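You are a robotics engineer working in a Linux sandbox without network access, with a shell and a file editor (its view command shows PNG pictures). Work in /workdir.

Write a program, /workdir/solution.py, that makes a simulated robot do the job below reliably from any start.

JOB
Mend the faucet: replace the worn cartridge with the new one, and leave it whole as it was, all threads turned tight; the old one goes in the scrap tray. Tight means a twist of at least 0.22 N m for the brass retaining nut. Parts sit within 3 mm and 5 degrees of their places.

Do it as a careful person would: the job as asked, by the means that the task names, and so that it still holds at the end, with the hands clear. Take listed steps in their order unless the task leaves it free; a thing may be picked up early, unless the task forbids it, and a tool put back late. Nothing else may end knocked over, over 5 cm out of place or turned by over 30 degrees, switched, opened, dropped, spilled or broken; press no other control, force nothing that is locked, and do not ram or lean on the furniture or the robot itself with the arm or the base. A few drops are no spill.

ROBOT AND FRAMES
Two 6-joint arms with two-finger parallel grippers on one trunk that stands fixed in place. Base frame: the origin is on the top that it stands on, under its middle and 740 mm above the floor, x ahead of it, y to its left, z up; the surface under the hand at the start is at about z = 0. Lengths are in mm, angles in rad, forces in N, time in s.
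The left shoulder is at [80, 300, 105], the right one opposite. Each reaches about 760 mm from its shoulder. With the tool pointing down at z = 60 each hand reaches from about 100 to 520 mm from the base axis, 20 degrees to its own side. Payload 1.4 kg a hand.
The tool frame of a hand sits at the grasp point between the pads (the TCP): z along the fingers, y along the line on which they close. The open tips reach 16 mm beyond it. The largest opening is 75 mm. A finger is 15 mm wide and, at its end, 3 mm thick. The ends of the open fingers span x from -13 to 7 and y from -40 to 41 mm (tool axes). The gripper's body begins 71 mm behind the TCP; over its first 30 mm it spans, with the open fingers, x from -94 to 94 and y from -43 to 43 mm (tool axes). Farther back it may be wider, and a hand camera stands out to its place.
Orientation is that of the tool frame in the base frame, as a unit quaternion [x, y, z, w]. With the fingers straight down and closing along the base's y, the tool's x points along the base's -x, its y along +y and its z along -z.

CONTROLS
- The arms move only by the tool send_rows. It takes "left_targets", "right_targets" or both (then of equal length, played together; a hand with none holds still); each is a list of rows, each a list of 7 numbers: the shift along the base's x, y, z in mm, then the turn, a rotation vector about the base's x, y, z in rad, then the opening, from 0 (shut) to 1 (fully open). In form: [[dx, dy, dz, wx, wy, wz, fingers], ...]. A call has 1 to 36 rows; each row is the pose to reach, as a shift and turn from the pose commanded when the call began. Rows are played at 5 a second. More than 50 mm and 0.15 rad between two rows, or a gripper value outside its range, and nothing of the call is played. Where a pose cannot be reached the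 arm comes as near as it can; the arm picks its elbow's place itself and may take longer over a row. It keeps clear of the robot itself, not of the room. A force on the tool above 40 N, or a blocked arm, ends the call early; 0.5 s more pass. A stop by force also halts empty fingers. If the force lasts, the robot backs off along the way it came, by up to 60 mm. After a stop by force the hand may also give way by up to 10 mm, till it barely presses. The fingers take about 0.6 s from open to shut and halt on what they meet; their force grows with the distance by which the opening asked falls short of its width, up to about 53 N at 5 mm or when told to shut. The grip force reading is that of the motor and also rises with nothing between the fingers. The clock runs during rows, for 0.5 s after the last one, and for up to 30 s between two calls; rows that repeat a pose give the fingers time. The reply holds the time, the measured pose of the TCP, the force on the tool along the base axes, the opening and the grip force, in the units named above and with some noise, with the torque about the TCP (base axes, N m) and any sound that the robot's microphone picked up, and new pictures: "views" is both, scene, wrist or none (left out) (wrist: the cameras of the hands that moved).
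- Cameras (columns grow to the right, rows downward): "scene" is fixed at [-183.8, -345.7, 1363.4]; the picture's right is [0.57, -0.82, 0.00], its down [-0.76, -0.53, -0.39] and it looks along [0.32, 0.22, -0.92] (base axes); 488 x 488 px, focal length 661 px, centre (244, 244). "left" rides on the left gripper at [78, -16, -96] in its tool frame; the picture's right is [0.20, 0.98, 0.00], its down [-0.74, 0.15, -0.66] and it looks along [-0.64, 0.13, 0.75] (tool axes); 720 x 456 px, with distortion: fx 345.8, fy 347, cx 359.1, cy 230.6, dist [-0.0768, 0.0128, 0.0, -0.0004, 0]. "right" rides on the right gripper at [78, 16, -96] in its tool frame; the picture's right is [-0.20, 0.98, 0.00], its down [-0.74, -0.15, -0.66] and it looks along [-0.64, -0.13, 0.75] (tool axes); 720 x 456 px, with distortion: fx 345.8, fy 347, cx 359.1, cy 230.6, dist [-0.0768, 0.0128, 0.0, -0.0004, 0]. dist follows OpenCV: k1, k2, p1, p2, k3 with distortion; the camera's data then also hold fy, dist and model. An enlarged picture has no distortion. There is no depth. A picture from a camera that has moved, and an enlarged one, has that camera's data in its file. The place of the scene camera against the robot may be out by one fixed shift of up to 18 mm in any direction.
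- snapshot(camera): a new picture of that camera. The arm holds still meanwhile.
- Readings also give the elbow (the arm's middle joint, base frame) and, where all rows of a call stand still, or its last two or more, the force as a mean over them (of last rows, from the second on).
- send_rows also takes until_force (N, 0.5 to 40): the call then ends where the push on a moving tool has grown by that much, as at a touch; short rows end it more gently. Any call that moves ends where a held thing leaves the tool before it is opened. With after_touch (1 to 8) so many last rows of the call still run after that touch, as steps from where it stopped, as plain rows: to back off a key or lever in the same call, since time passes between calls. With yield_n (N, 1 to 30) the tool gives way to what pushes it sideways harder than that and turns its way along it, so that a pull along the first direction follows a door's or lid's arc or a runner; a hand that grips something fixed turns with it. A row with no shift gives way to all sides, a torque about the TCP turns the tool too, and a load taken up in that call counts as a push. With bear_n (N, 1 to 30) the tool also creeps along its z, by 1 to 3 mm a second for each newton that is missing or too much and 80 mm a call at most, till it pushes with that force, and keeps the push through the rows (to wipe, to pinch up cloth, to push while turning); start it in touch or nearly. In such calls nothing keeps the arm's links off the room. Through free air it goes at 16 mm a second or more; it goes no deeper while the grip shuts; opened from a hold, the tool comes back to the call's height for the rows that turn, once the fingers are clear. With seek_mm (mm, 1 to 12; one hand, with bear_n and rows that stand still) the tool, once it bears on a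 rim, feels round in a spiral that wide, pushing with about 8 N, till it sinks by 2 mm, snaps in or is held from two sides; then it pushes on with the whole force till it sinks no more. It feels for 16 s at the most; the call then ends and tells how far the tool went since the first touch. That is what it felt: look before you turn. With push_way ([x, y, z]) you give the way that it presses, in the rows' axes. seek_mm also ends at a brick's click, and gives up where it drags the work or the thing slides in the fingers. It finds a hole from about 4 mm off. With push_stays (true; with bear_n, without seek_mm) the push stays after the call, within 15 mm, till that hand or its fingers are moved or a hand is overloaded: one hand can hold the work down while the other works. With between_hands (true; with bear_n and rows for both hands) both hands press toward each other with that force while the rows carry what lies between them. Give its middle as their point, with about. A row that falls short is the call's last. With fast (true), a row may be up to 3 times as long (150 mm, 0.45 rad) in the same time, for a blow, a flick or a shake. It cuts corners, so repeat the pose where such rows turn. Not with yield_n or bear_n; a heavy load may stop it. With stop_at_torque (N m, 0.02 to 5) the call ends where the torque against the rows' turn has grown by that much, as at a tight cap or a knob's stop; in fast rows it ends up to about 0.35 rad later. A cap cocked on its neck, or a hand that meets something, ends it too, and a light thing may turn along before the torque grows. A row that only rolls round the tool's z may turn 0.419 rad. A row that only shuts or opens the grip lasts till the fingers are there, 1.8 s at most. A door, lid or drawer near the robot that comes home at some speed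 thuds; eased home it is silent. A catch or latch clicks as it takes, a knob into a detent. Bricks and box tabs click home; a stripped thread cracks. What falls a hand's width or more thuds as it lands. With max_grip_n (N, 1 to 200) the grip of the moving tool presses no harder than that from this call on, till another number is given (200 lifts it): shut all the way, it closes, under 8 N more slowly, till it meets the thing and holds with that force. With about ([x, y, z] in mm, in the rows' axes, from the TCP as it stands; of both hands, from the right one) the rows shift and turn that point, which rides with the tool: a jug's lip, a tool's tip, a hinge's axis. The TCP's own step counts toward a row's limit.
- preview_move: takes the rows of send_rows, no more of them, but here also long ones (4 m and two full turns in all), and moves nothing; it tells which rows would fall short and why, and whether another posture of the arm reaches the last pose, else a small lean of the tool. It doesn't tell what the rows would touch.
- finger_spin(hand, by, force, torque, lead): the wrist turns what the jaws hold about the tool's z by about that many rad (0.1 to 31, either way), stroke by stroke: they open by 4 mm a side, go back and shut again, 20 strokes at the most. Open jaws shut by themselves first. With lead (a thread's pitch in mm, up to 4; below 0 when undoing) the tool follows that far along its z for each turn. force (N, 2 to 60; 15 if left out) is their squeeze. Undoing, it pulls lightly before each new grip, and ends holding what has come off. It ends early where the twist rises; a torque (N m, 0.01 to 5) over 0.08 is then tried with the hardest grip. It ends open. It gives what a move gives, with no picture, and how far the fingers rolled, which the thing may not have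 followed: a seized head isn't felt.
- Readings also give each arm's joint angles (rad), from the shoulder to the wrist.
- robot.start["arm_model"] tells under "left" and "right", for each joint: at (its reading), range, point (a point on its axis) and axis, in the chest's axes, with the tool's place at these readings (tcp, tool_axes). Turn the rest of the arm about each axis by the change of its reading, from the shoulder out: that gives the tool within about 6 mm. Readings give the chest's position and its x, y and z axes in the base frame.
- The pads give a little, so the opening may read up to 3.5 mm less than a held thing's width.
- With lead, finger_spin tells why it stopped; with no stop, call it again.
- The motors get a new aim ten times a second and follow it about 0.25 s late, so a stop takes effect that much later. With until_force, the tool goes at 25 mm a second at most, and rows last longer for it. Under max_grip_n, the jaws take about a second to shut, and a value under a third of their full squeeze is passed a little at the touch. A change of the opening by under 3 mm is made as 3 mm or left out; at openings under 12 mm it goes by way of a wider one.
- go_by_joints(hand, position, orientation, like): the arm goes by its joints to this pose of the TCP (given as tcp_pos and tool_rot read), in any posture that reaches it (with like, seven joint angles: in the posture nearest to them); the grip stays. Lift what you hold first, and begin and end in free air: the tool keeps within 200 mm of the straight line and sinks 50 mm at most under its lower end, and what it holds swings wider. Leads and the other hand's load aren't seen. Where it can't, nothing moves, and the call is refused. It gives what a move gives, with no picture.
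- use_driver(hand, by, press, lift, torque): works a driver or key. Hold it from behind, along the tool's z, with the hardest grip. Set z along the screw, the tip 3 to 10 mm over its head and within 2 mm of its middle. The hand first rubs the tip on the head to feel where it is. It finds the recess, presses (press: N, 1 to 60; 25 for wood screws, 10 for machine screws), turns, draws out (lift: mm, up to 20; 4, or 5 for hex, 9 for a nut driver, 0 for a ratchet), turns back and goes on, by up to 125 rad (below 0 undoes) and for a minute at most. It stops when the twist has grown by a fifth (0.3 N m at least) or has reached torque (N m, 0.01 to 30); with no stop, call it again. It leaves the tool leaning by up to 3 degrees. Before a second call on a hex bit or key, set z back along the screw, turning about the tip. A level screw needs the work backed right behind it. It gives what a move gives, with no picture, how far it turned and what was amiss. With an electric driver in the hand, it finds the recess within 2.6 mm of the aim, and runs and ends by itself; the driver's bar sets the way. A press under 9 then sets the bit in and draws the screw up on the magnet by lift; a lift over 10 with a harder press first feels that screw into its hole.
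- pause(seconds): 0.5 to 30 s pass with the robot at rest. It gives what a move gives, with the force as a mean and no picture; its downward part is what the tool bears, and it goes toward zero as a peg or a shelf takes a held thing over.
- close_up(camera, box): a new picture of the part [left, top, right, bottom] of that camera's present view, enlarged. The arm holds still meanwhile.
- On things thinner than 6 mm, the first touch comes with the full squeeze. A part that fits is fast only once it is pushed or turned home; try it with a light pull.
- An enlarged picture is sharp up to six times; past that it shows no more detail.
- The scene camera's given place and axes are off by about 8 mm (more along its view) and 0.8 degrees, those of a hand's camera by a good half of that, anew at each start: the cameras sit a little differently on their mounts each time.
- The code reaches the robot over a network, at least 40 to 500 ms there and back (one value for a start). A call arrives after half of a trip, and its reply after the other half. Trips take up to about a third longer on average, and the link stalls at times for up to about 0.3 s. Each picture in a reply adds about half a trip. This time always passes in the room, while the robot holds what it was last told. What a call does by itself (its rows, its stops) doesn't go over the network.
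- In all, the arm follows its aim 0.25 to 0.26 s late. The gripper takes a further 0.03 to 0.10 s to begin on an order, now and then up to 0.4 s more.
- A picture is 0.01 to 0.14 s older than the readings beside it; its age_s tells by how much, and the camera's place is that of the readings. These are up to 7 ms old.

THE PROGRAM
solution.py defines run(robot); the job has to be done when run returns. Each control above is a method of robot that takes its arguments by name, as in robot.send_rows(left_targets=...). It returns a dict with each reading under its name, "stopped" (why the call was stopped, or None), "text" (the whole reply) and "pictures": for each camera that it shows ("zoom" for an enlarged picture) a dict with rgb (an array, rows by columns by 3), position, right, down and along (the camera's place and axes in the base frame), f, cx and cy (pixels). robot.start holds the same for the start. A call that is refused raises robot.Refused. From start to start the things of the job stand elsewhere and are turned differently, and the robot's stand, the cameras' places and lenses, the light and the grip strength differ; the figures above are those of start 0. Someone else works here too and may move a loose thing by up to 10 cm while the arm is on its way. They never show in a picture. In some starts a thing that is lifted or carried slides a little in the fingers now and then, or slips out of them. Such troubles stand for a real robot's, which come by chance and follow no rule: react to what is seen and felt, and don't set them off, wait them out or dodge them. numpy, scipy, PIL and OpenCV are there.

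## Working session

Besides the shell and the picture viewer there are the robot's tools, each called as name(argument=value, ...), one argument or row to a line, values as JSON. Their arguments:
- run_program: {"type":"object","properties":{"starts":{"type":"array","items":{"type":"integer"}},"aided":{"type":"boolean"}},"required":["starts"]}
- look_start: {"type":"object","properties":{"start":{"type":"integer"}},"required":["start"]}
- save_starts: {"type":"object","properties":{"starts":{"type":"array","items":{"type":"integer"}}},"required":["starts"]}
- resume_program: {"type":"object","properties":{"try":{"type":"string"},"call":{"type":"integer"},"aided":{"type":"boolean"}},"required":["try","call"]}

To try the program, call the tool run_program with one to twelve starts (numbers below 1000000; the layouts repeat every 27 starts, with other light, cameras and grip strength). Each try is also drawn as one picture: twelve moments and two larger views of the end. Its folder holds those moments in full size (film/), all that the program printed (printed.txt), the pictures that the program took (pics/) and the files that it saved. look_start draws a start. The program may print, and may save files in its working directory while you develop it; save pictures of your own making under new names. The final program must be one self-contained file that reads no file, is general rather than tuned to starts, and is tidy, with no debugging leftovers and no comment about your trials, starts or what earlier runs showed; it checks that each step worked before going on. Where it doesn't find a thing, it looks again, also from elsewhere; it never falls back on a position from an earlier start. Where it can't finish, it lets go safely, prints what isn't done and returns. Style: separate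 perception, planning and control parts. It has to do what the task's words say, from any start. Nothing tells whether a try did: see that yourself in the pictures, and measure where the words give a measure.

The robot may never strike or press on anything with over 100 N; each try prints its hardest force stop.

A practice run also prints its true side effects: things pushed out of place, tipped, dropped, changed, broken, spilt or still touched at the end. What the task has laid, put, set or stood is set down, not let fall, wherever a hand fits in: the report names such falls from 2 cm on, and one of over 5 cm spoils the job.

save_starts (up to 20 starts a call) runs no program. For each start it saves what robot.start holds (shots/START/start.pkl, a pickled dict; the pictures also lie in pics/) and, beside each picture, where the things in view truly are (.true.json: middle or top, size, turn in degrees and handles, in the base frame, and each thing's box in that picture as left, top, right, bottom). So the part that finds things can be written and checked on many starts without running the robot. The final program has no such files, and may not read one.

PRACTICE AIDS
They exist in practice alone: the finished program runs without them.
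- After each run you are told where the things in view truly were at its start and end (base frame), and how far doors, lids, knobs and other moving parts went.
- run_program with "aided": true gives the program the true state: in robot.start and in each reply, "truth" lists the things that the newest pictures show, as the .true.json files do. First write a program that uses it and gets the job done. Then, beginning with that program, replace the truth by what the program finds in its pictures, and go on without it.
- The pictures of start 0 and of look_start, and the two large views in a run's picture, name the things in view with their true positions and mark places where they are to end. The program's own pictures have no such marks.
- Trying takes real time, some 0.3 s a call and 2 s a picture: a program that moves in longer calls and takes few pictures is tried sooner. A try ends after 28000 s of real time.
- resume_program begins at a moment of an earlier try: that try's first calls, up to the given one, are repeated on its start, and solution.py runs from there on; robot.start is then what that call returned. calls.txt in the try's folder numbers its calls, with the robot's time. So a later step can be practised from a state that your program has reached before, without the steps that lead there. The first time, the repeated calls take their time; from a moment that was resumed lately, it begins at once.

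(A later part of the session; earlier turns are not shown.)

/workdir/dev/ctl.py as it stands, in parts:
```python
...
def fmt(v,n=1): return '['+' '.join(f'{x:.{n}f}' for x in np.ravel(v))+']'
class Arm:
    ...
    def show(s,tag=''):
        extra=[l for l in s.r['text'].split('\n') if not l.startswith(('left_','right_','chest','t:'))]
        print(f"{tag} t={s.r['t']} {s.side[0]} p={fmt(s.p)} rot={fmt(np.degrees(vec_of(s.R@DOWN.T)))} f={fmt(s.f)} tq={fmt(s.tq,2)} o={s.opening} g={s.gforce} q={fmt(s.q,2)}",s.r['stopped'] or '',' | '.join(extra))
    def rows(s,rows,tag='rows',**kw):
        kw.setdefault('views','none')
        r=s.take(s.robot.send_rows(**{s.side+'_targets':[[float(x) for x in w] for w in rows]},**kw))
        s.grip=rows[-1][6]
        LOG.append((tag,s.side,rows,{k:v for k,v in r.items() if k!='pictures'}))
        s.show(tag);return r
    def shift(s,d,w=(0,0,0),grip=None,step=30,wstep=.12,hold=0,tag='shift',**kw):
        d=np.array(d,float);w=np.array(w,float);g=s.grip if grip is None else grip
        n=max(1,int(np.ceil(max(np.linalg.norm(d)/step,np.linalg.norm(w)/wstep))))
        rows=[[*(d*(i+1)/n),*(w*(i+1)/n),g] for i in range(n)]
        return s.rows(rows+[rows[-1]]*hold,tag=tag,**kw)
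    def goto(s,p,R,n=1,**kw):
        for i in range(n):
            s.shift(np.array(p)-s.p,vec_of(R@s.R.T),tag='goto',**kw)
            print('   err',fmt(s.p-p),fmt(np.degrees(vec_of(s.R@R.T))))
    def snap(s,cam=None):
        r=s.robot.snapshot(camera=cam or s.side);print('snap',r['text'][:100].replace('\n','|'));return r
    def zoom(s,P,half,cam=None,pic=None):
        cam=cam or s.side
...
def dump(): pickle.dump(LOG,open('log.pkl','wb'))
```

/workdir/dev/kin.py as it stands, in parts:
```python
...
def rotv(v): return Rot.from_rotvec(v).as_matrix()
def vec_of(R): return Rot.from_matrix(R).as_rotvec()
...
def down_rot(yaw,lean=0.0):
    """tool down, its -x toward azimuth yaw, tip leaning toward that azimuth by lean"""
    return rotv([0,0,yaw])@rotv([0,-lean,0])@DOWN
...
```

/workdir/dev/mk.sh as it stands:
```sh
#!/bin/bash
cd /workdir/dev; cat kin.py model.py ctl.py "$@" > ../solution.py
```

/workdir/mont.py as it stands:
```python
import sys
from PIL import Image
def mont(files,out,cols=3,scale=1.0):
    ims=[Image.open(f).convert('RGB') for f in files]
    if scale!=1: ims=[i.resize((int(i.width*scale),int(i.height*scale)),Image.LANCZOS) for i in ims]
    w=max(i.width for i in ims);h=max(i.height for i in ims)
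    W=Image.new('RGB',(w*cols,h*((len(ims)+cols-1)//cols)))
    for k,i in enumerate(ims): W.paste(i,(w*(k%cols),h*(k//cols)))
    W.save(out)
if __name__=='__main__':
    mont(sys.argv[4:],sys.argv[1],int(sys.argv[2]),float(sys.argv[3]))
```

```bash
cd /workdir; d=$(ls -d runs/* | tail -1); cat $d/printed.txt; ls $d $d/pics
```

```text
/workdir/runs/004_start4 ['.link', 'solution.py', 'printed.txt', 'pics'] True
[{'name': 'old kitchen faucet', 'centre': [219.0, -30.0, 64.0], 'size': [245.0, 180.0, 127.0], 'yaw': -73.0, 'tilt': 0, 'foot_top_z': [0.0, 127.0]}, {'name': 'new cartridge', 'centre': [367.0, -324.0, 18.0], 'size': [34.0, 34.0, 79.0], 'yaw': 73.0, 'tilt': 90, 'foot_top_z': [-3.0, 39.0]}, {'name': 'chrome dome', 'centre': [202.0, -111.0, 129.0], 'size': [50.0, 50.0, 28.0], 'yaw': -73.0, 'tilt': 0, 'foot_top_z': [115.0, 143.0]}, {'name': 'faucet lever', 'centre': [170.0, -121.0, 155.0], 'size': [36.0, 103.0, 23.0], 'yaw': -73.0, 'tilt': 0, 'foot_top_z': [144.0, 167.0]}, {'name': 'faucet scrap', 'top': [288.0, 294.0, 4.0], 'size': [104.0, 144.0], 'yaw': -98.0}, {'name': 'scrap tray', 'centre': [288.0, 294.0, 15.0], 'size': [110.0, 150.0, 30.0], 'yaw': -98.0, 'tilt': 0, 'foot_top_z': [0.0, 30.0]}, {'name': 'spare part board', 'centre': [267.0, -270.0, 8.0], 'size': [90.0, 90.0, 15.0], 'yaw': -101.0, 'tilt': 0, 'foot_top_z': [0.0, 15.0]}, {'name': 'leaflet', 'centre': [550.0, -20.0, 133.0], 'size': [420.0, 193.0, 265.0], 'yaw': -91.0, 'tilt': 0, 'foot_top_z': [0.0, 265.0]}, {'name': 'work light cord', 'centre': [819.0, -436.0, 52.0], 'corners': [[702.0, -546.0, -170.0], [702.0, -546.0, -170.0], [943.0, -330.0, 290.0], [943.0, -330.0, 290.0]], 'top_z': 297.0}]
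goto t=1.7 r p=[340.4 -293.3 228.5] rot=[0.5 -22.1 0.2] f=[-1.5 0.9 -0.6] tq=[-0.04 -0.04 0.01] o=75.0 g=0.1 q=[0.02 -0.08 1.49 1.35 1.57 0.02]  right joints allow a turn about the tool's z of: [2.094, -2.094]
   err [0.4 1.7 -1.5] [0.4 0.8 0.3]
goto t=2.8 r p=[339.4 -293.8 229.6] rot=[0.2 -22.8 0.0] f=[3.3 -0.2 2.8] tq=[0.04 0.08 0.07] o=75.0 g=0.3 q=[0.02 -0.09 1.50 1.34 1.58 0.02]  right joints allow a turn about the tool's z of: [2.094, -2.094]
   err [-0.6 1.2 -0.4] [0.2 0.1 0.0]
goto t=5.4 r p=[201.9 -112.8 240.8] rot=[9.6 -19.9 52.2] f=[-0.6 -0.9 -1.7] tq=[0.06 0.00 -0.01] o=75.0 g=0.0 q=[0.93 -0.21 1.54 1.44 1.58 0.00]  right joints allow a turn about the tool's z of: [2.269, -2.269]
   err [-0.1 -1.8 0.8] [0.9 -1.0 -0.3]
goto t=6.5 r p=[202.9 -111.2 239.7] rot=[8.9 -18.6 52.4] f=[0.1 -1.1 -2.5] tq=[0.03 -0.05 -0.03] o=75.0 g=0.0 q=[0.93 -0.18 1.51 1.46 1.58 0.00]  right joints allow a turn about the tool's z of: [2.269, -2.269]
   err [0.9 -0.2 -0.3] [-0.3 -0.1 -0.2]
goto t=7.6 r p=[202.5 -111.0 239.8] rot=[9.2 -18.5 52.4] f=[-0.2 -0.6 -0.7] tq=[0.01 -0.02 -0.04] o=75.0 g=0.0 q=[0.93 -0.18 1.51 1.46 1.57 0.00]  right joints allow a turn about the tool's z of: [2.269, -2.269]
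   err [0.5 0.0 -0.2] [-0.1 0.1 -0.2]
goto t=8.7 r p=[202.0 -111.4 240.6] rot=[9.1 -18.5 52.4] f=[1.2 -0.8 1.0] tq=[0.02 0.03 0.00] o=75.0 g=0.1 q=[0.93 -0.18 1.51 1.46 1.57 0.00]  right joints allow a turn about the tool's z of: [2.269, -2.269]
   err [0.0 -0.4 0.6] [-0.2 0.0 -0.2]
snap taken
goto t=10.6 r p=[201.5 -110.5 200.1] rot=[4.3 -9.0 53.3] f=[0.7 0.7 1.8] tq=[-0.01 0.08 -0.05] o=75.0 g=0.1 q=[0.93 -0.08 1.58 1.47 1.57 0.00]  right joints allow a turn about the tool's z of: [2.094, -2.094]
   err [-0.5 0.5 5.1] [0.7 -0.8 0.3]
goto t=11.7 r p=[201.9 -111.8 195.4] rot=[3.8 -7.8 52.9] f=[-1.1 1.1 0.5] tq=[-0.04 0.00 -0.05] o=75.0 g=0.1 q=[0.93 -0.07 1.59 1.47 1.57 0.00]  right joints allow a turn about the tool's z of: [2.094, -2.094]
   err [-0.1 -0.8 0.4] [-0.2 0.0 -0.1]
goto t=12.7 r p=[201.9 -111.4 195.0] rot=[3.7 -7.6 52.9] f=[-0.3 0.5 0.3] tq=[-0.02 -0.03 -0.05] o=75.0 g=0.0 q=[0.93 -0.07 1.59 1.47 1.57 0.00]  right joints allow a turn about the tool's z of: [2.094, -2.094]
   err [-0.1 -0.4 0.0] [-0.4 0.2 -0.1]
snap taken
[1, 0, 0] t=14.3 r p=[202.2 -111.3 194.3] rot=[3.6 -7.5 52.9] f=[-1.1 0.5 -0.1] tq=[-0.02 -0.01 -0.02] o=75.0 g=0.1 q=[0.93 -0.06 1.59 1.47 1.57 0.00]  right joints allow a turn about the tool's z of: [2.094, -2.094]
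[1, 0, 0] t=15.4 r p=[203.2 -112.1 194.0] rot=[3.6 -7.5 52.8] f=[-1.3 0.1 -0.8] tq=[-0.06 -0.02 -0.04] o=75.0 g=0.0 q=[0.92 -0.06 1.59 1.47 1.57 -0.00]  right joints allow a turn about the tool's z of: [2.094, -2.094]
[1, 0, 0] t=16.5 r p=[203.6 -112.2 193.6] rot=[3.6 -7.4 52.8] f=[0.4 0.1 0.7] tq=[-0.01 -0.02 -0.05] o=75.0 g=0.0 q=[0.92 -0.06 1.59 1.47 1.57 -0.00]  right joints allow a turn about the tool's z of: [2.094, -2.094]
[1, 0, 0] t=17.6 r p=[203.9 -112.5 193.5] rot=[3.6 -7.3 52.8] f=[-1.4 -0.1 -0.6] tq=[0.01 -0.01 -0.05] o=75.0 g=0.0 q=[0.92 -0.06 1.59 1.47 1.57 -0.01]  right joints allow a turn about the tool's z of: [2.094, -2.094]
[-1, 0, 0] t=18.7 r p=[203.9 -112.5 193.4] rot=[3.6 -7.3 52.8] f=[-0.2 1.6 0.7] tq=[-0.04 0.01 -0.01] o=75.0 g=0.0 q=[0.92 -0.06 1.59 1.47 1.57 -0.01]  right joints allow a turn about the tool's z of: [2.094, -2.094]
[-1, 0, 0] t=19.8 r p=[203.5 -112.7 192.3] rot=[3.6 -7.1 53.0] f=[0.6 1.6 2.4] tq=[-0.09 -0.05 -0.05] o=75.0 g=0.1 q=[0.92 -0.06 1.60 1.47 1.57 -0.01]  right joints allow a turn about the tool's z of: [2.094, -2.094]
[-1, 0, 0] t=20.9 r p=[203.2 -112.7 191.8] rot=[3.6 -7.0 53.2] f=[-0.1 1.1 0.2] tq=[-0.01 -0.04 -0.02] o=75.0 g=0.2 q=[0.92 -0.06 1.60 1.47 1.57 -0.01]  right joints allow a turn about the tool's z of: [2.094, -2.094]
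[-1, 0, 0] t=21.9 r p=[203.0 -112.3 191.7] rot=[3.6 -7.0 53.3] f=[0.2 0.9 1.1] tq=[-0.05 0.01 0.02] o=75.0 g=0.1 q=[0.92 -0.06 1.60 1.47 1.57 -0.01]  right joints allow a turn about the tool's z of: [2.094, -2.094]
[0, 1, 0] t=23.0 r p=[202.6 -112.0 191.6] rot=[3.6 -7.0 53.3] f=[0.0 0.1 1.8] tq=[-0.03 -0.01 0.01] o=75.0 g=0.0 q=[0.92 -0.06 1.60 1.47 1.57 -0.01]  right joints allow a turn about the tool's z of: [2.094, -2.094]
[0, 1, 0] t=24.1 r p=[202.5 -111.9 191.6] rot=[3.6 -7.0 53.4] f=[0.2 -0.2 1.0] tq=[-0.03 -0.02 -0.01] o=75.0 g=0.0 q=[0.92 -0.06 1.60 1.47 1.57 -0.01]  right joints allow a turn about the tool's z of: [2.094, -2.094]
[0, 1, 0] t=25.1 r p=[202.0 -111.6 191.5] rot=[3.6 -7.0 53.4] f=[-0.4 -1.1 -0.4] tq=[-0.02 0.00 0.00] o=75.0 g=0.0 q=[0.93 -0.06 1.60 1.47 1.57 -0.01]  right joints allow a turn about the tool's z of: [2.094, -2.094]
[0, 1, 0] t=26.2 r p=[201.9 -111.3 191.1] rot=[3.6 -6.9 53.4] f=[-1.6 -1.0 -0.9] tq=[0.00 -0.03 -0.01] o=75.0 g=0.0 q=[0.93 -0.06 1.60 1.47 1.57 -0.01]  right joints allow a turn about the tool's z of: [2.094, -2.094]
[0, -1, 0] t=27.3 r p=[202.0 -111.4 191.1] rot=[3.6 -6.9 53.4] f=[-0.1 -0.9 -0.4] tq=[-0.05 -0.01 0.00] o=75.0 g=0.0 q=[0.93 -0.06 1.60 1.47 1.57 -0.01]  right joints allow a turn about the tool's z of: [2.094, -2.094]
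[0, -1, 0] t=28.3 r p=[202.4 -111.6 191.1] rot=[3.6 -6.9 53.3] f=[-1.1 0.7 0.5] tq=[-0.04 -0.04 -0.01] o=75.0 g=0.1 q=[0.92 -0.06 1.60 1.47 1.57 -0.01]  right joints allow a turn about the tool's z of: [2.094, -2.094]
[0, -1, 0] t=29.4 r p=[202.2 -111.5 191.1] rot=[3.6 -6.9 53.3] f=[0.2 1.7 0.8] tq=[-0.07 -0.05 0.02] o=75.0 g=0.1 q=[0.93 -0.06 1.60 1.47 1.57 -0.01]  right joints allow a turn about the tool's z of: [2.094, -2.094]
[0, -1, 0] t=30.6 r p=[202.6 -112.0 190.9] rot=[3.6 -6.9 53.3] f=[0.2 1.4 2.2] tq=[-0.04 -0.03 -0.03] o=75.0 g=0.0 q=[0.92 -0.06 1.60 1.47 1.57 -0.01]  right joints allow a turn about the tool's z of: [2.094, -2.094]
[0, 0, 1] t=31.6 r p=[202.5 -111.9 191.0] rot=[3.6 -6.9 53.3] f=[-0.1 -0.6 0.0] tq=[-0.02 -0.03 0.00] o=75.0 g=0.1 q=[0.92 -0.06 1.60 1.47 1.57 -0.01]  right joints allow a turn about the tool's z of: [2.094, -2.094]
[0, 0, 1] t=32.7 r p=[202.5 -111.9 191.0] rot=[3.6 -6.9 53.3] f=[-0.3 -0.3 -1.2] tq=[0.04 -0.05 0.00] o=75.0 g=0.0 q=[0.92 -0.06 1.60 1.47 1.57 -0.01]  right joints allow a turn about the tool's z of: [2.094, -2.094]
[0, 0, 1] t=33.9 r p=[202.5 -111.9 191.3] rot=[3.6 -6.9 53.3] f=[-0.7 -0.8 -0.9] tq=[-0.01 -0.05 0.01] o=75.0 g=0.1 q=[0.92 -0.06 1.60 1.47 1.57 -0.01]  right joints allow a turn about the tool's z of: [2.094, -2.094]
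[0, 0, 1] t=34.9 r p=[202.5 -111.7 191.7] rot=[3.7 -7.0 53.3] f=[-0.7 -0.2 -1.0] tq=[0.01 -0.04 -0.04] o=75.0 g=0.1 q=[0.92 -0.06 1.60 1.47 1.57 -0.01]  right joints allow a turn about the tool's z of: [2.094, -2.094]
[0, 0, -1] t=36.0 r p=[202.1 -111.4 191.8] rot=[3.7 -7.0 53.3] f=[0.5 0.1 -0.7] tq=[0.02 -0.01 0.00] o=75.0 g=0.0 q=[0.93 -0.06 1.60 1.47 1.57 -0.01]  right joints allow a turn about the tool's z of: [2.094, -2.094]
[0, 0, -1] t=37.0 r p=[202.4 -111.5 191.7] rot=[3.7 -7.0 53.3] f=[0.4 0.3 -0.9] tq=[-0.01 -0.06 -0.02] o=75.0 g=0.0 q=[0.92 -0.06 1.60 1.47 1.57 -0.01]  right joints allow a turn about the tool's z of: [2.094, -2.094]
[0, 0, -1] t=38.1 r p=[202.5 -111.6 191.7] rot=[3.7 -7.0 53.3] f=[0.5 0.1 -0.3] tq=[0.01 0.00 -0.01] o=75.0 g=0.2 q=[0.92 -0.06 1.60 1.47 1.57 -0.01]  right joints allow a turn about the tool's z of: [2.094, -2.094]
[0, 0, -1] t=39.2 r p=[202.5 -111.6 191.7] rot=[3.7 -7.0 53.3] f=[0.1 0.5 0.7] tq=[-0.06 -0.03 0.00] o=75.0 g=0.2 q=[0.92 -0.06 1.60 1.47 1.57 -0.01]  right joints allow a turn about the tool's z of: [2.094, -2.094]
 t=39.2 r p=[202.5 -111.6 191.7] rot=[3.7 -7.0 53.3] f=[0.1 0.5 0.7] tq=[-0.06 -0.03 0.00] o=75.0 g=0.2 q=[0.92 -0.06 1.60 1.47 1.57 -0.01]  right joints allow a turn about the tool's z of: [2.094, -2.094]
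pause t=42.0 r p=[202.5 -111.7 191.6] rot=[3.7 -7.0 53.3] f=[0.9 1.0 1.0] tq=[-0.07 -0.02 0.01] o=75.0 g=0.2 q=[0.92 -0.06 1.60 1.47 1.57 -0.01]  
t: 42.0
left_tcp_pos: [398.4, 294.0, 115.5]
left_tool_rot: [0.0, 1.0, -0.006, -0.004]
left_ft_force: [0.2, -0.1, -0.4]
left_mean force: [0.0, 0.01, 0.07]
left_torque: [0.01, 0.0, 0.01]
left_opening: 75.0
left_gripper_force: 0.0
left_joint angles: [0.01, 0.436, 0.0, 1.33, 1.382, 1.559, 0.01]
left_elbow: [192.0, 299.0, 343.9]
right_tcp_pos: [202.5, -111.7, 191.6]
right_tool_rot: [-0.448, 0.892, 0.031, 0.059]
right_ft_force: [0.9, 1.0, 1.0]
right_mean force: [0.44, 0.68, 0.85]
right_torque: [-0.07, -0.02, 0.01]
right_opening: 75.0
right_gripper_force: 0.2
right_joint angles: [0.923, -0.058, 0.0, 1.599, 1.468, 1.569, -0.009]
right_elbow: [63.0, -296.0, 368.9]
chest position: [0.3, -0.1, 104.9]
chest axes: [[1.0, 0.0, 0.0], [0.0, 1.0, 0.0], [0.0, 0.0, 1.0]]
goto t=44.5 r p=[200.6 -112.0 235.0] rot=[9.0 -17.2 52.6] f=[1.0 -1.0 -3.6] tq=[0.01 -0.03 0.08] o=75.0 g=0.1 q=[0.93 -0.18 1.53 1.46 1.56 -0.00]  right joints allow a turn about the tool's z of: [2.269, -2.269]
   err [-1.4 -1.0 -5.0] [-0.9 1.1 0.1]
shift t=46.0 r p=[200.5 -111.9 235.1] rot=[9.1 -17.2 52.7] f=[0.7 -0.2 -0.9] tq=[-0.01 0.03 0.05] o=75.0 g=0.1 q=[0.93 -0.18 1.53 1.46 1.56 -0.00]  right joints allow a turn about the tool's z of: [2.269, -2.269]
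snap taken
shift t=48.2 r p=[200.7 -111.8 235.3] rot=[9.1 -17.2 52.7] f=[0.7 -0.3 -0.5] tq=[0.00 0.01 -0.01] o=45.0 g=0.1 q=[0.93 -0.18 1.53 1.46 1.56 -0.00]  right joints allow a turn about the tool's z of: [2.269, -2.269]
snap taken
shift t=50.4 r p=[200.6 -111.7 235.4] rot=[9.1 -17.2 52.7] f=[1.8 0.5 -0.3] tq=[-0.05 0.02 0.00] o=23.0 g=0.0 q=[0.93 -0.18 1.53 1.46 1.56 -0.00]  right joints allow a turn about the tool's z of: [2.269, -2.269]
snap taken
shift t=52.6 r p=[200.6 -111.6 235.5] rot=[9.1 -17.3 52.7] f=[0.4 0.5 -0.2] tq=[-0.03 0.06 0.04] o=0.0 g=46.1 q=[0.93 -0.18 1.53 1.46 1.56 -0.00]  right joints allow a turn about the tool's z of: [2.269, -2.269]
snap taken
runs/004_start4:
calls.txt
film
film.png
log.pkl
pics
printed.txt
solution.py

runs/004_start4/pics:
000_left.json
000_left.png
000_right.json
000_right.png
000_scene.json
000_scene.png
008_right.json
008_right.png
013_right.json
013_right.png
044_right.json
044_right.png
045_zoom.json
045_zoom.png
049_right.json
049_right.png
051_right.json
051_right.png
054_right.json
054_right.png
056_right.json
056_right.png
```

```bash
cd /workdir; d=runs/004_start4/pics; python3 mont.py v.png 2 1 $d/008_right.png $d/013_right.png $d/045_zoom.png $d/051_right.png $d/054_right.png $d/056_right.png; cat $d/045_zoom.json; ls -la --time-style=full-iso runs/004_start4 $d | awk '{print $7,$9}'
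```

```text
{"position": [138.0, -173.2, 274.8], "right": [-0.6654, 0.746, 0.0285], "down": [0.5097, 0.426, 0.7474], "along": [0.5454, 0.5119, -0.6637], "f": 692.4, "cx": 359.9, "cy": 419.1, "age_s": 0.089} 
 
06:25:46.534299075 .
06:22:44.542291399 ..
00:00:00.000000000 calls.txt
06:25:46.502299074 film
00:00:00.000000000 film.png
06:25:30.815739821 log.pkl
06:25:30.779997825 pics
06:25:30.810298412 printed.txt
06:22:44.550255199 solution.py
 
 
 
06:25:30.779997825 .
06:25:46.534299075 ..
00:00:00.000000000 000_left.json
00:00:00.000000000 000_left.png
00:00:00.000000000 000_right.json
00:00:00.000000000 000_right.png
00:00:00.000000000 000_scene.json
00:00:00.000000000 000_scene.png
00:00:00.000000000 008_right.json
00:00:00.000000000 008_right.png
00:00:00.000000000 013_right.json
00:00:00.000000000 013_right.png
00:00:00.000000000 044_right.json
00:00:00.000000000 044_right.png
00:00:00.000000000 045_zoom.json
00:00:00.000000000 045_zoom.png
00:00:00.000000000 049_right.json
00:00:00.000000000 049_right.png
00:00:00.000000000 051_right.json
00:00:00.000000000 051_right.png
00:00:00.000000000 054_right.json
00:00:00.000000000 054_right.png
00:00:00.000000000 056_right.json
00:00:00.000000000 056_right.png
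```

View /workdir/v.png

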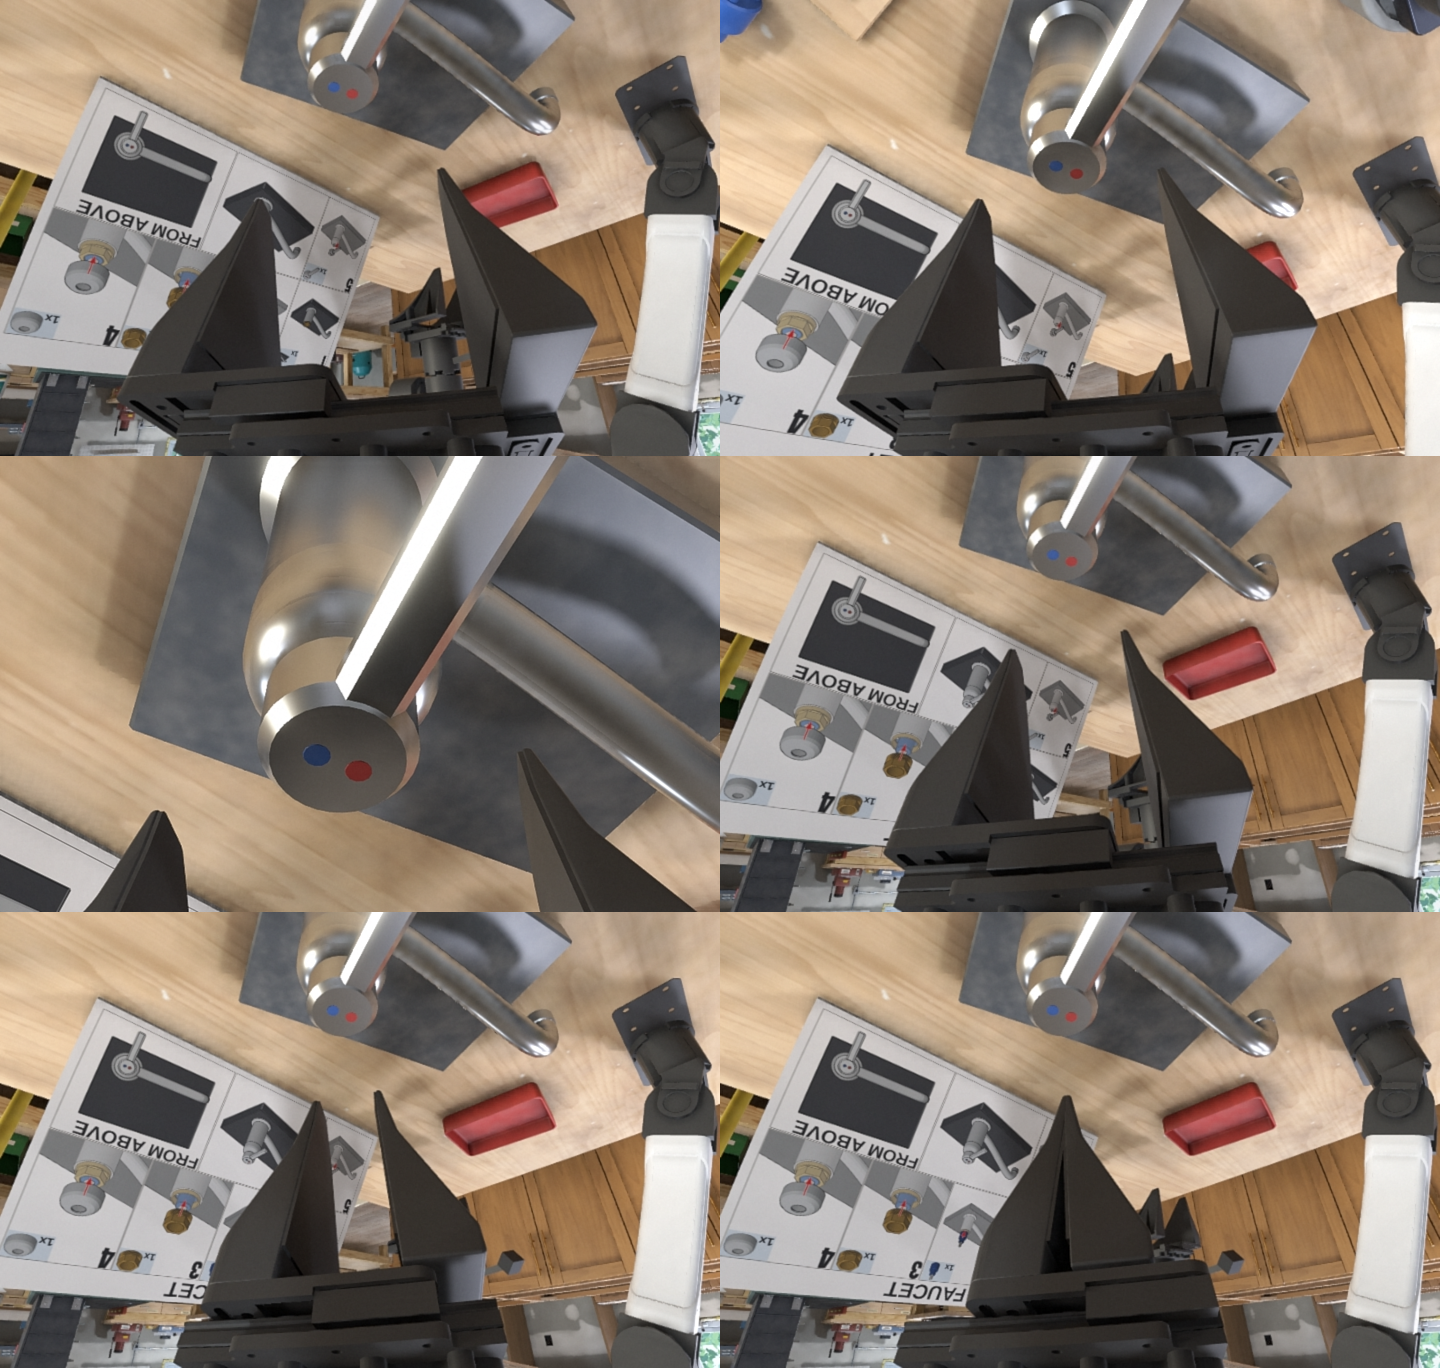

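```bash
cd /workdir/dev; cat > vis.py <<'E'
import cv2, numpy as np
from scipy.optimize import least_squares
class View:
    def __init__(s,pic):
        s.rgb=np.asarray(pic['rgb']);s.p=np.array(pic['position'],float)
        s.R=Rot.from_matrix(np.array([pic['right'],pic['down'],pic['along']]).T).as_matrix()
        s.f=np.array([pic['f'],pic.get('fy',pic['f'])]);s.c=np.array([pic['cx'],pic['cy']])
        s.dist=np.array(pic.get('dist',np.zeros(5)),float)
        s.h,s.w=s.rgb.shape[:2]
    def pix(s,C):
        C=np.asarray(C);z=np.maximum(C[...,2],1e-3);x=C[...,0]/z;y=C[...,1]/z
        k1,k2,p1,p2,k3=s.dist;r=np.minimum(x*x+y*y,4);g=1+r*(k1+r*(k2+r*k3))
        return np.stack([x*g+2*p1*x*y+p2*(r+2*x*x),y*g+p1*(r+2*y*y)+2*p2*x*y],-1)*s.f+s.c
    def project(s,P): return s.pix((np.asarray(P,float)-s.p)@s.R)
    def rays(s,uv):
        uv=np.asarray(uv,float);K=np.array([[s.f[0],0,s.c[0]],[0,s.f[1],s.c[1]],[0,0,1]])
        n=cv2.undistortPointsIter(uv.reshape(-1,1,2),K,s.dist,None,None,(3,20,1e-6)).reshape(uv.shape)
        return np.concatenate([n,np.ones(n.shape[:-1]+(1,))],-1)@s.R.T
    def on_plane(s,uv,z):
        d=s.rays(uv);return s.p+d*((z-s.p[2])/d[...,2:3])
def load(path):
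    import json
    from PIL import Image
    d=json.load(open(path.replace('.png','.json')));d['rgb']=np.array(Image.open(path).convert('RGB'));return View(d)
def circle(r,z,n=72,c=(0,0)):
    a=np.linspace(0,2*np.pi,n,endpoint=False);return np.c_[c[0]+r*np.cos(a),c[1]+r*np.sin(a),np.full(n,z)]
def draw(im,uv,col=(0,255,0),scale=1,closed=True):
    cv2.polylines(im,[np.round(((np.asarray(uv)+.5)*scale-.5)*16).clip(-1e6,1e6).astype(np.int32)],closed,col,1,cv2.LINE_AA,4)
def save(im,path='/workdir/v.png'): cv2.imwrite(path,im[...,::-1])
E
cat > all.py <<'E'
for _f in ('kin','vis'): exec(open(f'/workdir/dev/{_f}.py').read())
E
python3 - <<'E'
exec(open('all.py').read())
d='../runs/004_start4/pics/'
Rf=rotv([0,0,np.radians(-73)]);b=np.array([202,-111,0.])
def rect(z):
    c=np.array([[-190,-50],[50,-50],[50,130],[-190,130],[-190,-50]])
    return np.vstack([np.c_[np.linspace(c[i],c[i+1],20),np.full(20,z)] for i in range(4)])
ims=[]
for f in [d+'013_right.png',d+'045_zoom.png','../runs/003_start4/pics/005_zoom.png','../runs/003_start4/pics/006_zoom.png']:
    v=load(f);im=v.rgb.copy()
    for P in (rect(0),rect(25),circle(25,115),circle(18,164),circle(15,167),circle(31,25)):
        draw(im,v.project(P@Rf.T+b))
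    ims.append(im)
W=np.zeros((456+488,1440,3),np.uint8);W[:456]=np.hstack(ims[:2]);W[456:,:976]=np.hstack(ims[2:]);save(W)
E
```

```text
(no output)
```

View /workdir/v.png

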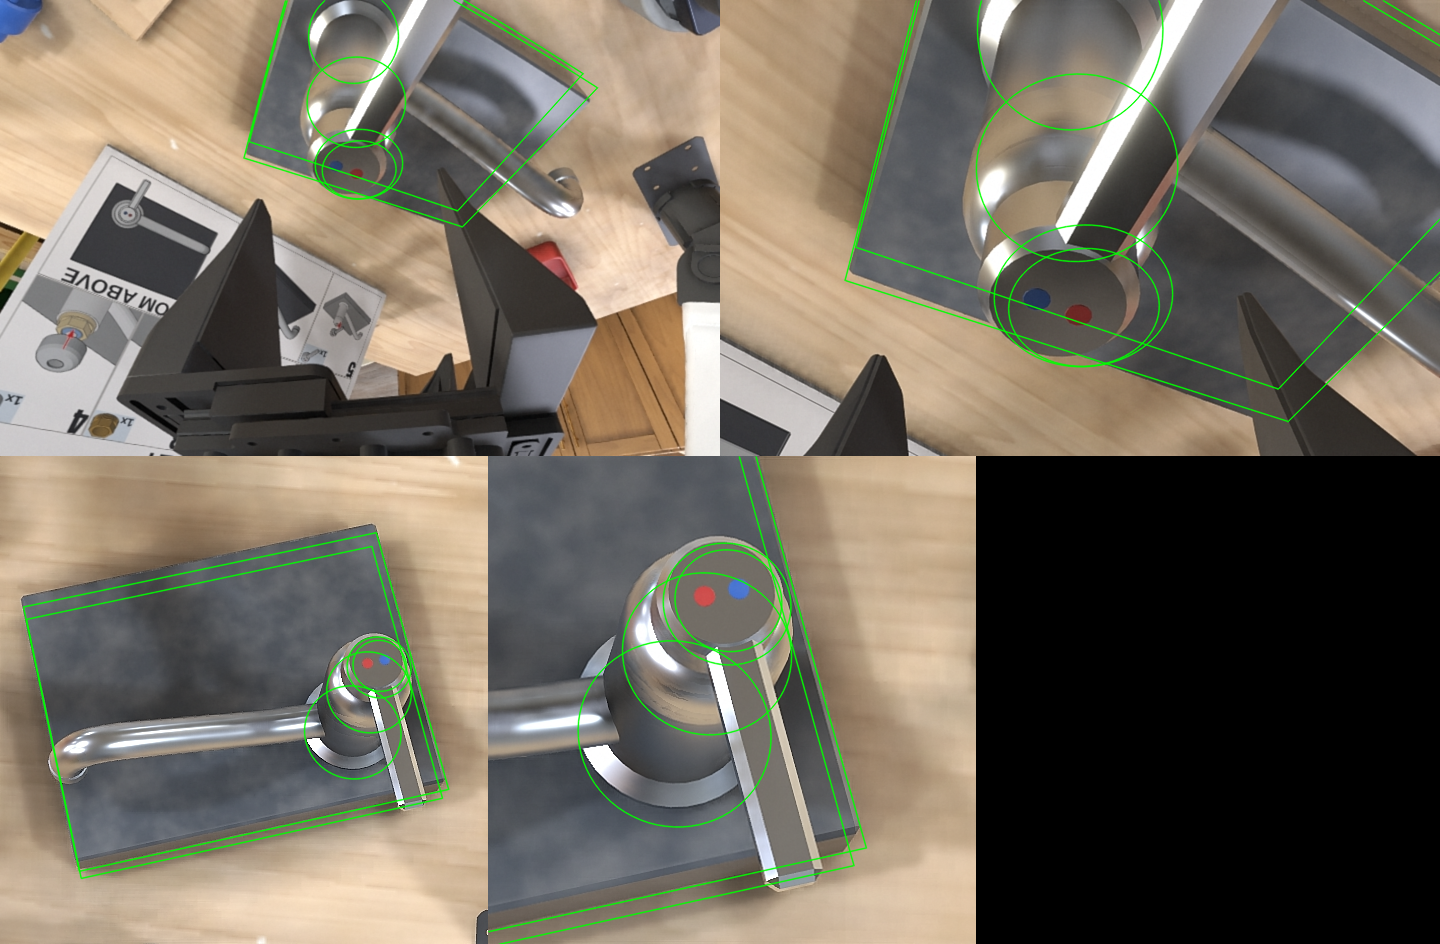

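```bash
cd /workdir/dev; python3 - <<'E'
s=open('ctl.py').read()
s=s.replace("if not l.startswith(('left_','right_','chest','t:'))]","if not l.startswith(('left_','right_','chest','t:')) and 'joints allow' not in l]")
s=s.replace('print(f"{tag} t=','print(f"{time.time()-T0:.0f}s {tag} t=').replace("LOG=[]","LOG=[];T0=time.time()")
s=s.replace(""" q={fmt(s.q,2)}",""",""" q5={s.q[3]:.2f} q7={s.q[5]:.2f}",""")
s=s.replace("            print('   err',fmt(s.p-p),fmt(np.degrees(vec_of(s.R@R.T))))","        print('   err',fmt(s.p-p),fmt(np.degrees(vec_of(s.R@R.T))))")
s=s.replace("print('snap',r['text'][:100].replace('\\n','|'));return r","print(f'{time.time()-T0:.0f}s snap');return r")
s=s.replace("        s.show(tag);return r","        if tag!='goto' or r['stopped']: s.show(tag)\n        return r")
s=s.replace("        print('   err',","        s.show('goto');print('   err',")
open('ctl.py','w').write(s)
E
sed -i 's/cat kin.py/cat kin.py vis.py/' mk.sh
cat > e2.py <<'E'
def dots(v,P):
    u=v.project(P);im=v.rgb.astype(float);yy,xx=np.mgrid[:v.h,:v.w];near=np.hypot(xx-u[0],yy-u[1])<45*v.f[0]/346
    red=near&(im[...,0]>2*im[...,1])&(im[...,0]>2*im[...,2]);blue=near&(im[...,2]>1.6*im[...,0])&(im[...,2]>50)
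    c=np.array([[np.median(xx[m]),np.median(yy[m])] for m in(red,blue)])
    return v.on_plane(c,167)
def run(robot):
    A=Arm(robot,'right')
    b=np.array([202,-111.,0]);az=np.radians(17)
    A.goto([340,-295,230],down_rot(0,.4))
    A.goto(b+[0,0,230],down_rot(az,.35))
    A.goto(b+[0,0,190],down_rot(az,.12),n=2)
    v=View(A.snap()['pictures']['right']);D=dots(v,b+[0,0,167]);print(D)
    c=D.mean(0)*[1,1,0]
    A.goto(c+[0,0,161],down_rot(az,.0),n=3)
    v=View(A.snap()['pictures']['right']);D=dots(v,b+[0,0,167]);print(D)
    A.shift([0,0,0],grip=0,hold=2)
    A.snap()
    for i in range(6):
        A.shift([0,0,4],step=2)
    A.snap()
    A.shift([0,0,30],w=vec_of(down_rot(az,.3)@down_rot(az,0).T),step=5)
    A.snap();A.snap('scene')
    dump()
E
./mk.sh e2.py
```

```text
(no output)
```

run_program(
  starts=[4],
)

```text
start 4: the program ran to its end; ended at 25 s after 21 calls; force stops 0; side effects: faucet lever is still touched; picture: runs/005_start4/film.png
truly, at the start (base frame, mm): old kitchen faucet middle [219.0, -30.0, 64.0], turned -73.0 degrees; new cartridge middle [367.0, -324.0, 18.0], turned 73.0 degrees; chrome dome middle [202.0, -111.0, 129.0], turned -73.0 degrees; faucet lever middle [170.0, -121.0, 155.0], turned -73.0 degrees; faucet scrap top [288.0, 294.0, 4.0], turned -98.0 degrees; scrap tray middle [288.0, 294.0, 15.0], turned -98.0 degrees; spare part board middle [267.0, -270.0, 8.0], turned -101.0 degrees; leaflet middle [550.0, -20.0, 133.0], turned -91.0 degrees; work light cord middle [819.0, -436.0, 52.0]
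truly, at the end (base frame, mm): old kitchen faucet middle [219.0, -30.0, 64.0], turned -73.0 degrees; new cartridge middle [367.0, -324.0, 18.0], turned 73.0 degrees; brass retaining nut middle [202.0, -111.0, 122.0], turned -73.0 degrees; chrome dome middle [202.0, -111.0, 129.0], turned -73.0 degrees; faucet lever middle [176.0, -122.0, 199.0], turned -73.0 degrees; worn cartridge middle [202.0, -111.0, 117.0], turned -73.0 degrees; faucet scrap top [288.0, 294.0, 4.0], turned -98.0 degrees; scrap tray middle [288.0, 294.0, 15.0], turned -98.0 degrees; spare part board middle [267.0, -270.0, 8.0], turned -101.0 degrees; leaflet middle [550.0, -20.0, 133.0], turned -91.0 degrees
5s goto t=1.7 r p=[339.9 -292.9 229.0] rot=[0.3 -22.1 0.1] f=[0.0 0.1 0.8] tq=[-0.03 -0.01 0.05] o=75.0 g=0.1 q5=1.35 q7=0.02  
   err [-0.1 2.1 -1.0] [0.3 0.8 0.2]
13s goto t=4.3 r p=[202.1 -111.2 230.5] rot=[3.1 -20.5 16.8] f=[-0.1 -2.6 -3.5] tq=[0.07 0.02 0.07] o=75.0 g=0.3 q5=1.49 q7=0.64  
   err [0.1 -0.2 0.5] [0.2 -0.5 -0.0]
22s goto t=6.9 r p=[201.9 -111.0 189.7] rot=[0.6 -6.8 16.8] f=[-0.2 0.4 -0.2] tq=[-0.01 -0.07 -0.06] o=75.0 g=0.0 q5=1.50 q7=0.58  
   err [-0.1 0.0 -0.3] [-0.4 -0.0 -0.2]
26s snap
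[[ 201.74371902 -112.42916395  167.        ]
 [ 203.94429737 -121.24526943  167.        ]]
36s goto t=10.7 r p=[202.3 -117.0 159.3] rot=[-0.1 0.3 17.1] f=[-2.1 -1.6 -1.3] tq=[-0.04 -0.01 -0.02] o=75.0 g=0.0 q5=1.46 q7=0.52  
   err [-0.5 -0.2 -1.7] [-0.2 0.3 0.1]
38s snap
[[ 199.93672615 -113.17878842  167.        ]
 [ 202.10913172 -121.83030896  167.        ]]
50s shift t=13.2 r p=[201.8 -113.2 159.1] rot=[1.0 0.7 16.9] f=[-2.6 -1.6 -0.2] tq=[0.11 0.00 -0.02] o=34.6 g=59.8 q5=1.45 q7=0.52  
53s snap
64s shift t=15.0 r p=[201.7 -113.6 159.3] rot=[0.8 0.9 16.9] f=[-3.4 -3.5 -4.0] tq=[0.53 0.00 -0.06] o=34.6 g=59.7 q5=1.45 q7=0.52  
75s shift t=16.2 r p=[202.3 -113.1 164.7] rot=[0.8 1.0 16.9] f=[-2.0 -1.0 -2.6] tq=[0.05 -0.01 0.01] o=34.6 g=59.3 q5=1.48 q7=0.52  heard: pop
87s shift t=17.5 r p=[202.2 -113.2 168.9] rot=[0.9 0.8 16.9] f=[-1.7 -0.8 -2.2] tq=[0.06 -0.04 -0.04] o=34.6 g=59.0 q5=1.49 q7=0.52  
96s shift t=18.8 r p=[203.7 -111.7 173.6] rot=[1.4 0.3 16.9] f=[-1.6 -0.1 -2.9] tq=[0.06 -0.01 0.00] o=34.6 g=59.5 q5=1.50 q7=0.52  
102s shift t=20.0 r p=[203.8 -112.2 177.7] rot=[1.4 0.2 16.9] f=[-1.6 -1.0 -1.9] tq=[0.05 0.00 -0.02] o=34.6 g=60.1 q5=1.51 q7=0.52  
107s shift t=21.3 r p=[204.6 -111.3 179.1] rot=[1.5 0.0 16.9] f=[-0.9 -0.5 -2.3] tq=[0.02 0.02 0.01] o=34.6 g=59.0 q5=1.51 q7=0.52  
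111s snap
125s shift t=23.9 r p=[206.0 -114.4 211.4] rot=[2.7 -15.7 17.2] f=[0.6 0.3 0.5] tq=[0.00 0.03 0.04] o=34.6 g=59.3 q5=1.46 q7=0.59  
128s snap
131s snap
```

```bash
cd /workdir; d=$(ls -d runs/* | tail -1); cat $d/printed.txt; ls $d/pics/*png; python3 mont.py v.png 2 1 $(ls $d/pics/*png | tail -n +4)
```

```text
5s goto t=1.7 r p=[339.9 -292.9 229.0] rot=[0.3 -22.1 0.1] f=[0.0 0.1 0.8] tq=[-0.03 -0.01 0.05] o=75.0 g=0.1 q5=1.35 q7=0.02  
   err [-0.1 2.1 -1.0] [0.3 0.8 0.2]
13s goto t=4.3 r p=[202.1 -111.2 230.5] rot=[3.1 -20.5 16.8] f=[-0.1 -2.6 -3.5] tq=[0.07 0.02 0.07] o=75.0 g=0.3 q5=1.49 q7=0.64  
   err [0.1 -0.2 0.5] [0.2 -0.5 -0.0]
22s goto t=6.9 r p=[201.9 -111.0 189.7] rot=[0.6 -6.8 16.8] f=[-0.2 0.4 -0.2] tq=[-0.01 -0.07 -0.06] o=75.0 g=0.0 q5=1.50 q7=0.58  
   err [-0.1 0.0 -0.3] [-0.4 -0.0 -0.2]
26s snap
[[ 201.74371902 -112.42916395  167.        ]
 [ 203.94429737 -121.24526943  167.        ]]
36s goto t=10.7 r p=[202.3 -117.0 159.3] rot=[-0.1 0.3 17.1] f=[-2.1 -1.6 -1.3] tq=[-0.04 -0.01 -0.02] o=75.0 g=0.0 q5=1.46 q7=0.52  
   err [-0.5 -0.2 -1.7] [-0.2 0.3 0.1]
38s snap
[[ 199.93672615 -113.17878842  167.        ]
 [ 202.10913172 -121.83030896  167.        ]]
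50s shift t=13.2 r p=[201.8 -113.2 159.1] rot=[1.0 0.7 16.9] f=[-2.6 -1.6 -0.2] tq=[0.11 0.00 -0.02] o=34.6 g=59.8 q5=1.45 q7=0.52  
53s snap
64s shift t=15.0 r p=[201.7 -113.6 159.3] rot=[0.8 0.9 16.9] f=[-3.4 -3.5 -4.0] tq=[0.53 0.00 -0.06] o=34.6 g=59.7 q5=1.45 q7=0.52  
75s shift t=16.2 r p=[202.3 -113.1 164.7] rot=[0.8 1.0 16.9] f=[-2.0 -1.0 -2.6] tq=[0.05 -0.01 0.01] o=34.6 g=59.3 q5=1.48 q7=0.52  heard: pop
87s shift t=17.5 r p=[202.2 -113.2 168.9] rot=[0.9 0.8 16.9] f=[-1.7 -0.8 -2.2] tq=[0.06 -0.04 -0.04] o=34.6 g=59.0 q5=1.49 q7=0.52  
96s shift t=18.8 r p=[203.7 -111.7 173.6] rot=[1.4 0.3 16.9] f=[-1.6 -0.1 -2.9] tq=[0.06 -0.01 0.00] o=34.6 g=59.5 q5=1.50 q7=0.52  
102s shift t=20.0 r p=[203.8 -112.2 177.7] rot=[1.4 0.2 16.9] f=[-1.6 -1.0 -1.9] tq=[0.05 0.00 -0.02] o=34.6 g=60.1 q5=1.51 q7=0.52  
107s shift t=21.3 r p=[204.6 -111.3 179.1] rot=[1.5 0.0 16.9] f=[-0.9 -0.5 -2.3] tq=[0.02 0.02 0.01] o=34.6 g=59.0 q5=1.51 q7=0.52  
111s snap
125s shift t=23.9 r p=[206.0 -114.4 211.4] rot=[2.7 -15.7 17.2] f=[0.6 0.3 0.5] tq=[0.00 0.03 0.04] o=34.6 g=59.3 q5=1.46 q7=0.59  
128s snap
131s snap
runs/005_start4/pics/000_left.png
runs/005_start4/pics/000_right.png
runs/005_start4/pics/000_scene.png
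runs/005_start4/pics/006_right.png
runs/005_start4/pics/010_right.png
runs/005_start4/pics/013_right.png
runs/005_start4/pics/022_right.png
runs/005_start4/pics/024_right.png
runs/005_start4/pics/025_scene.png
```

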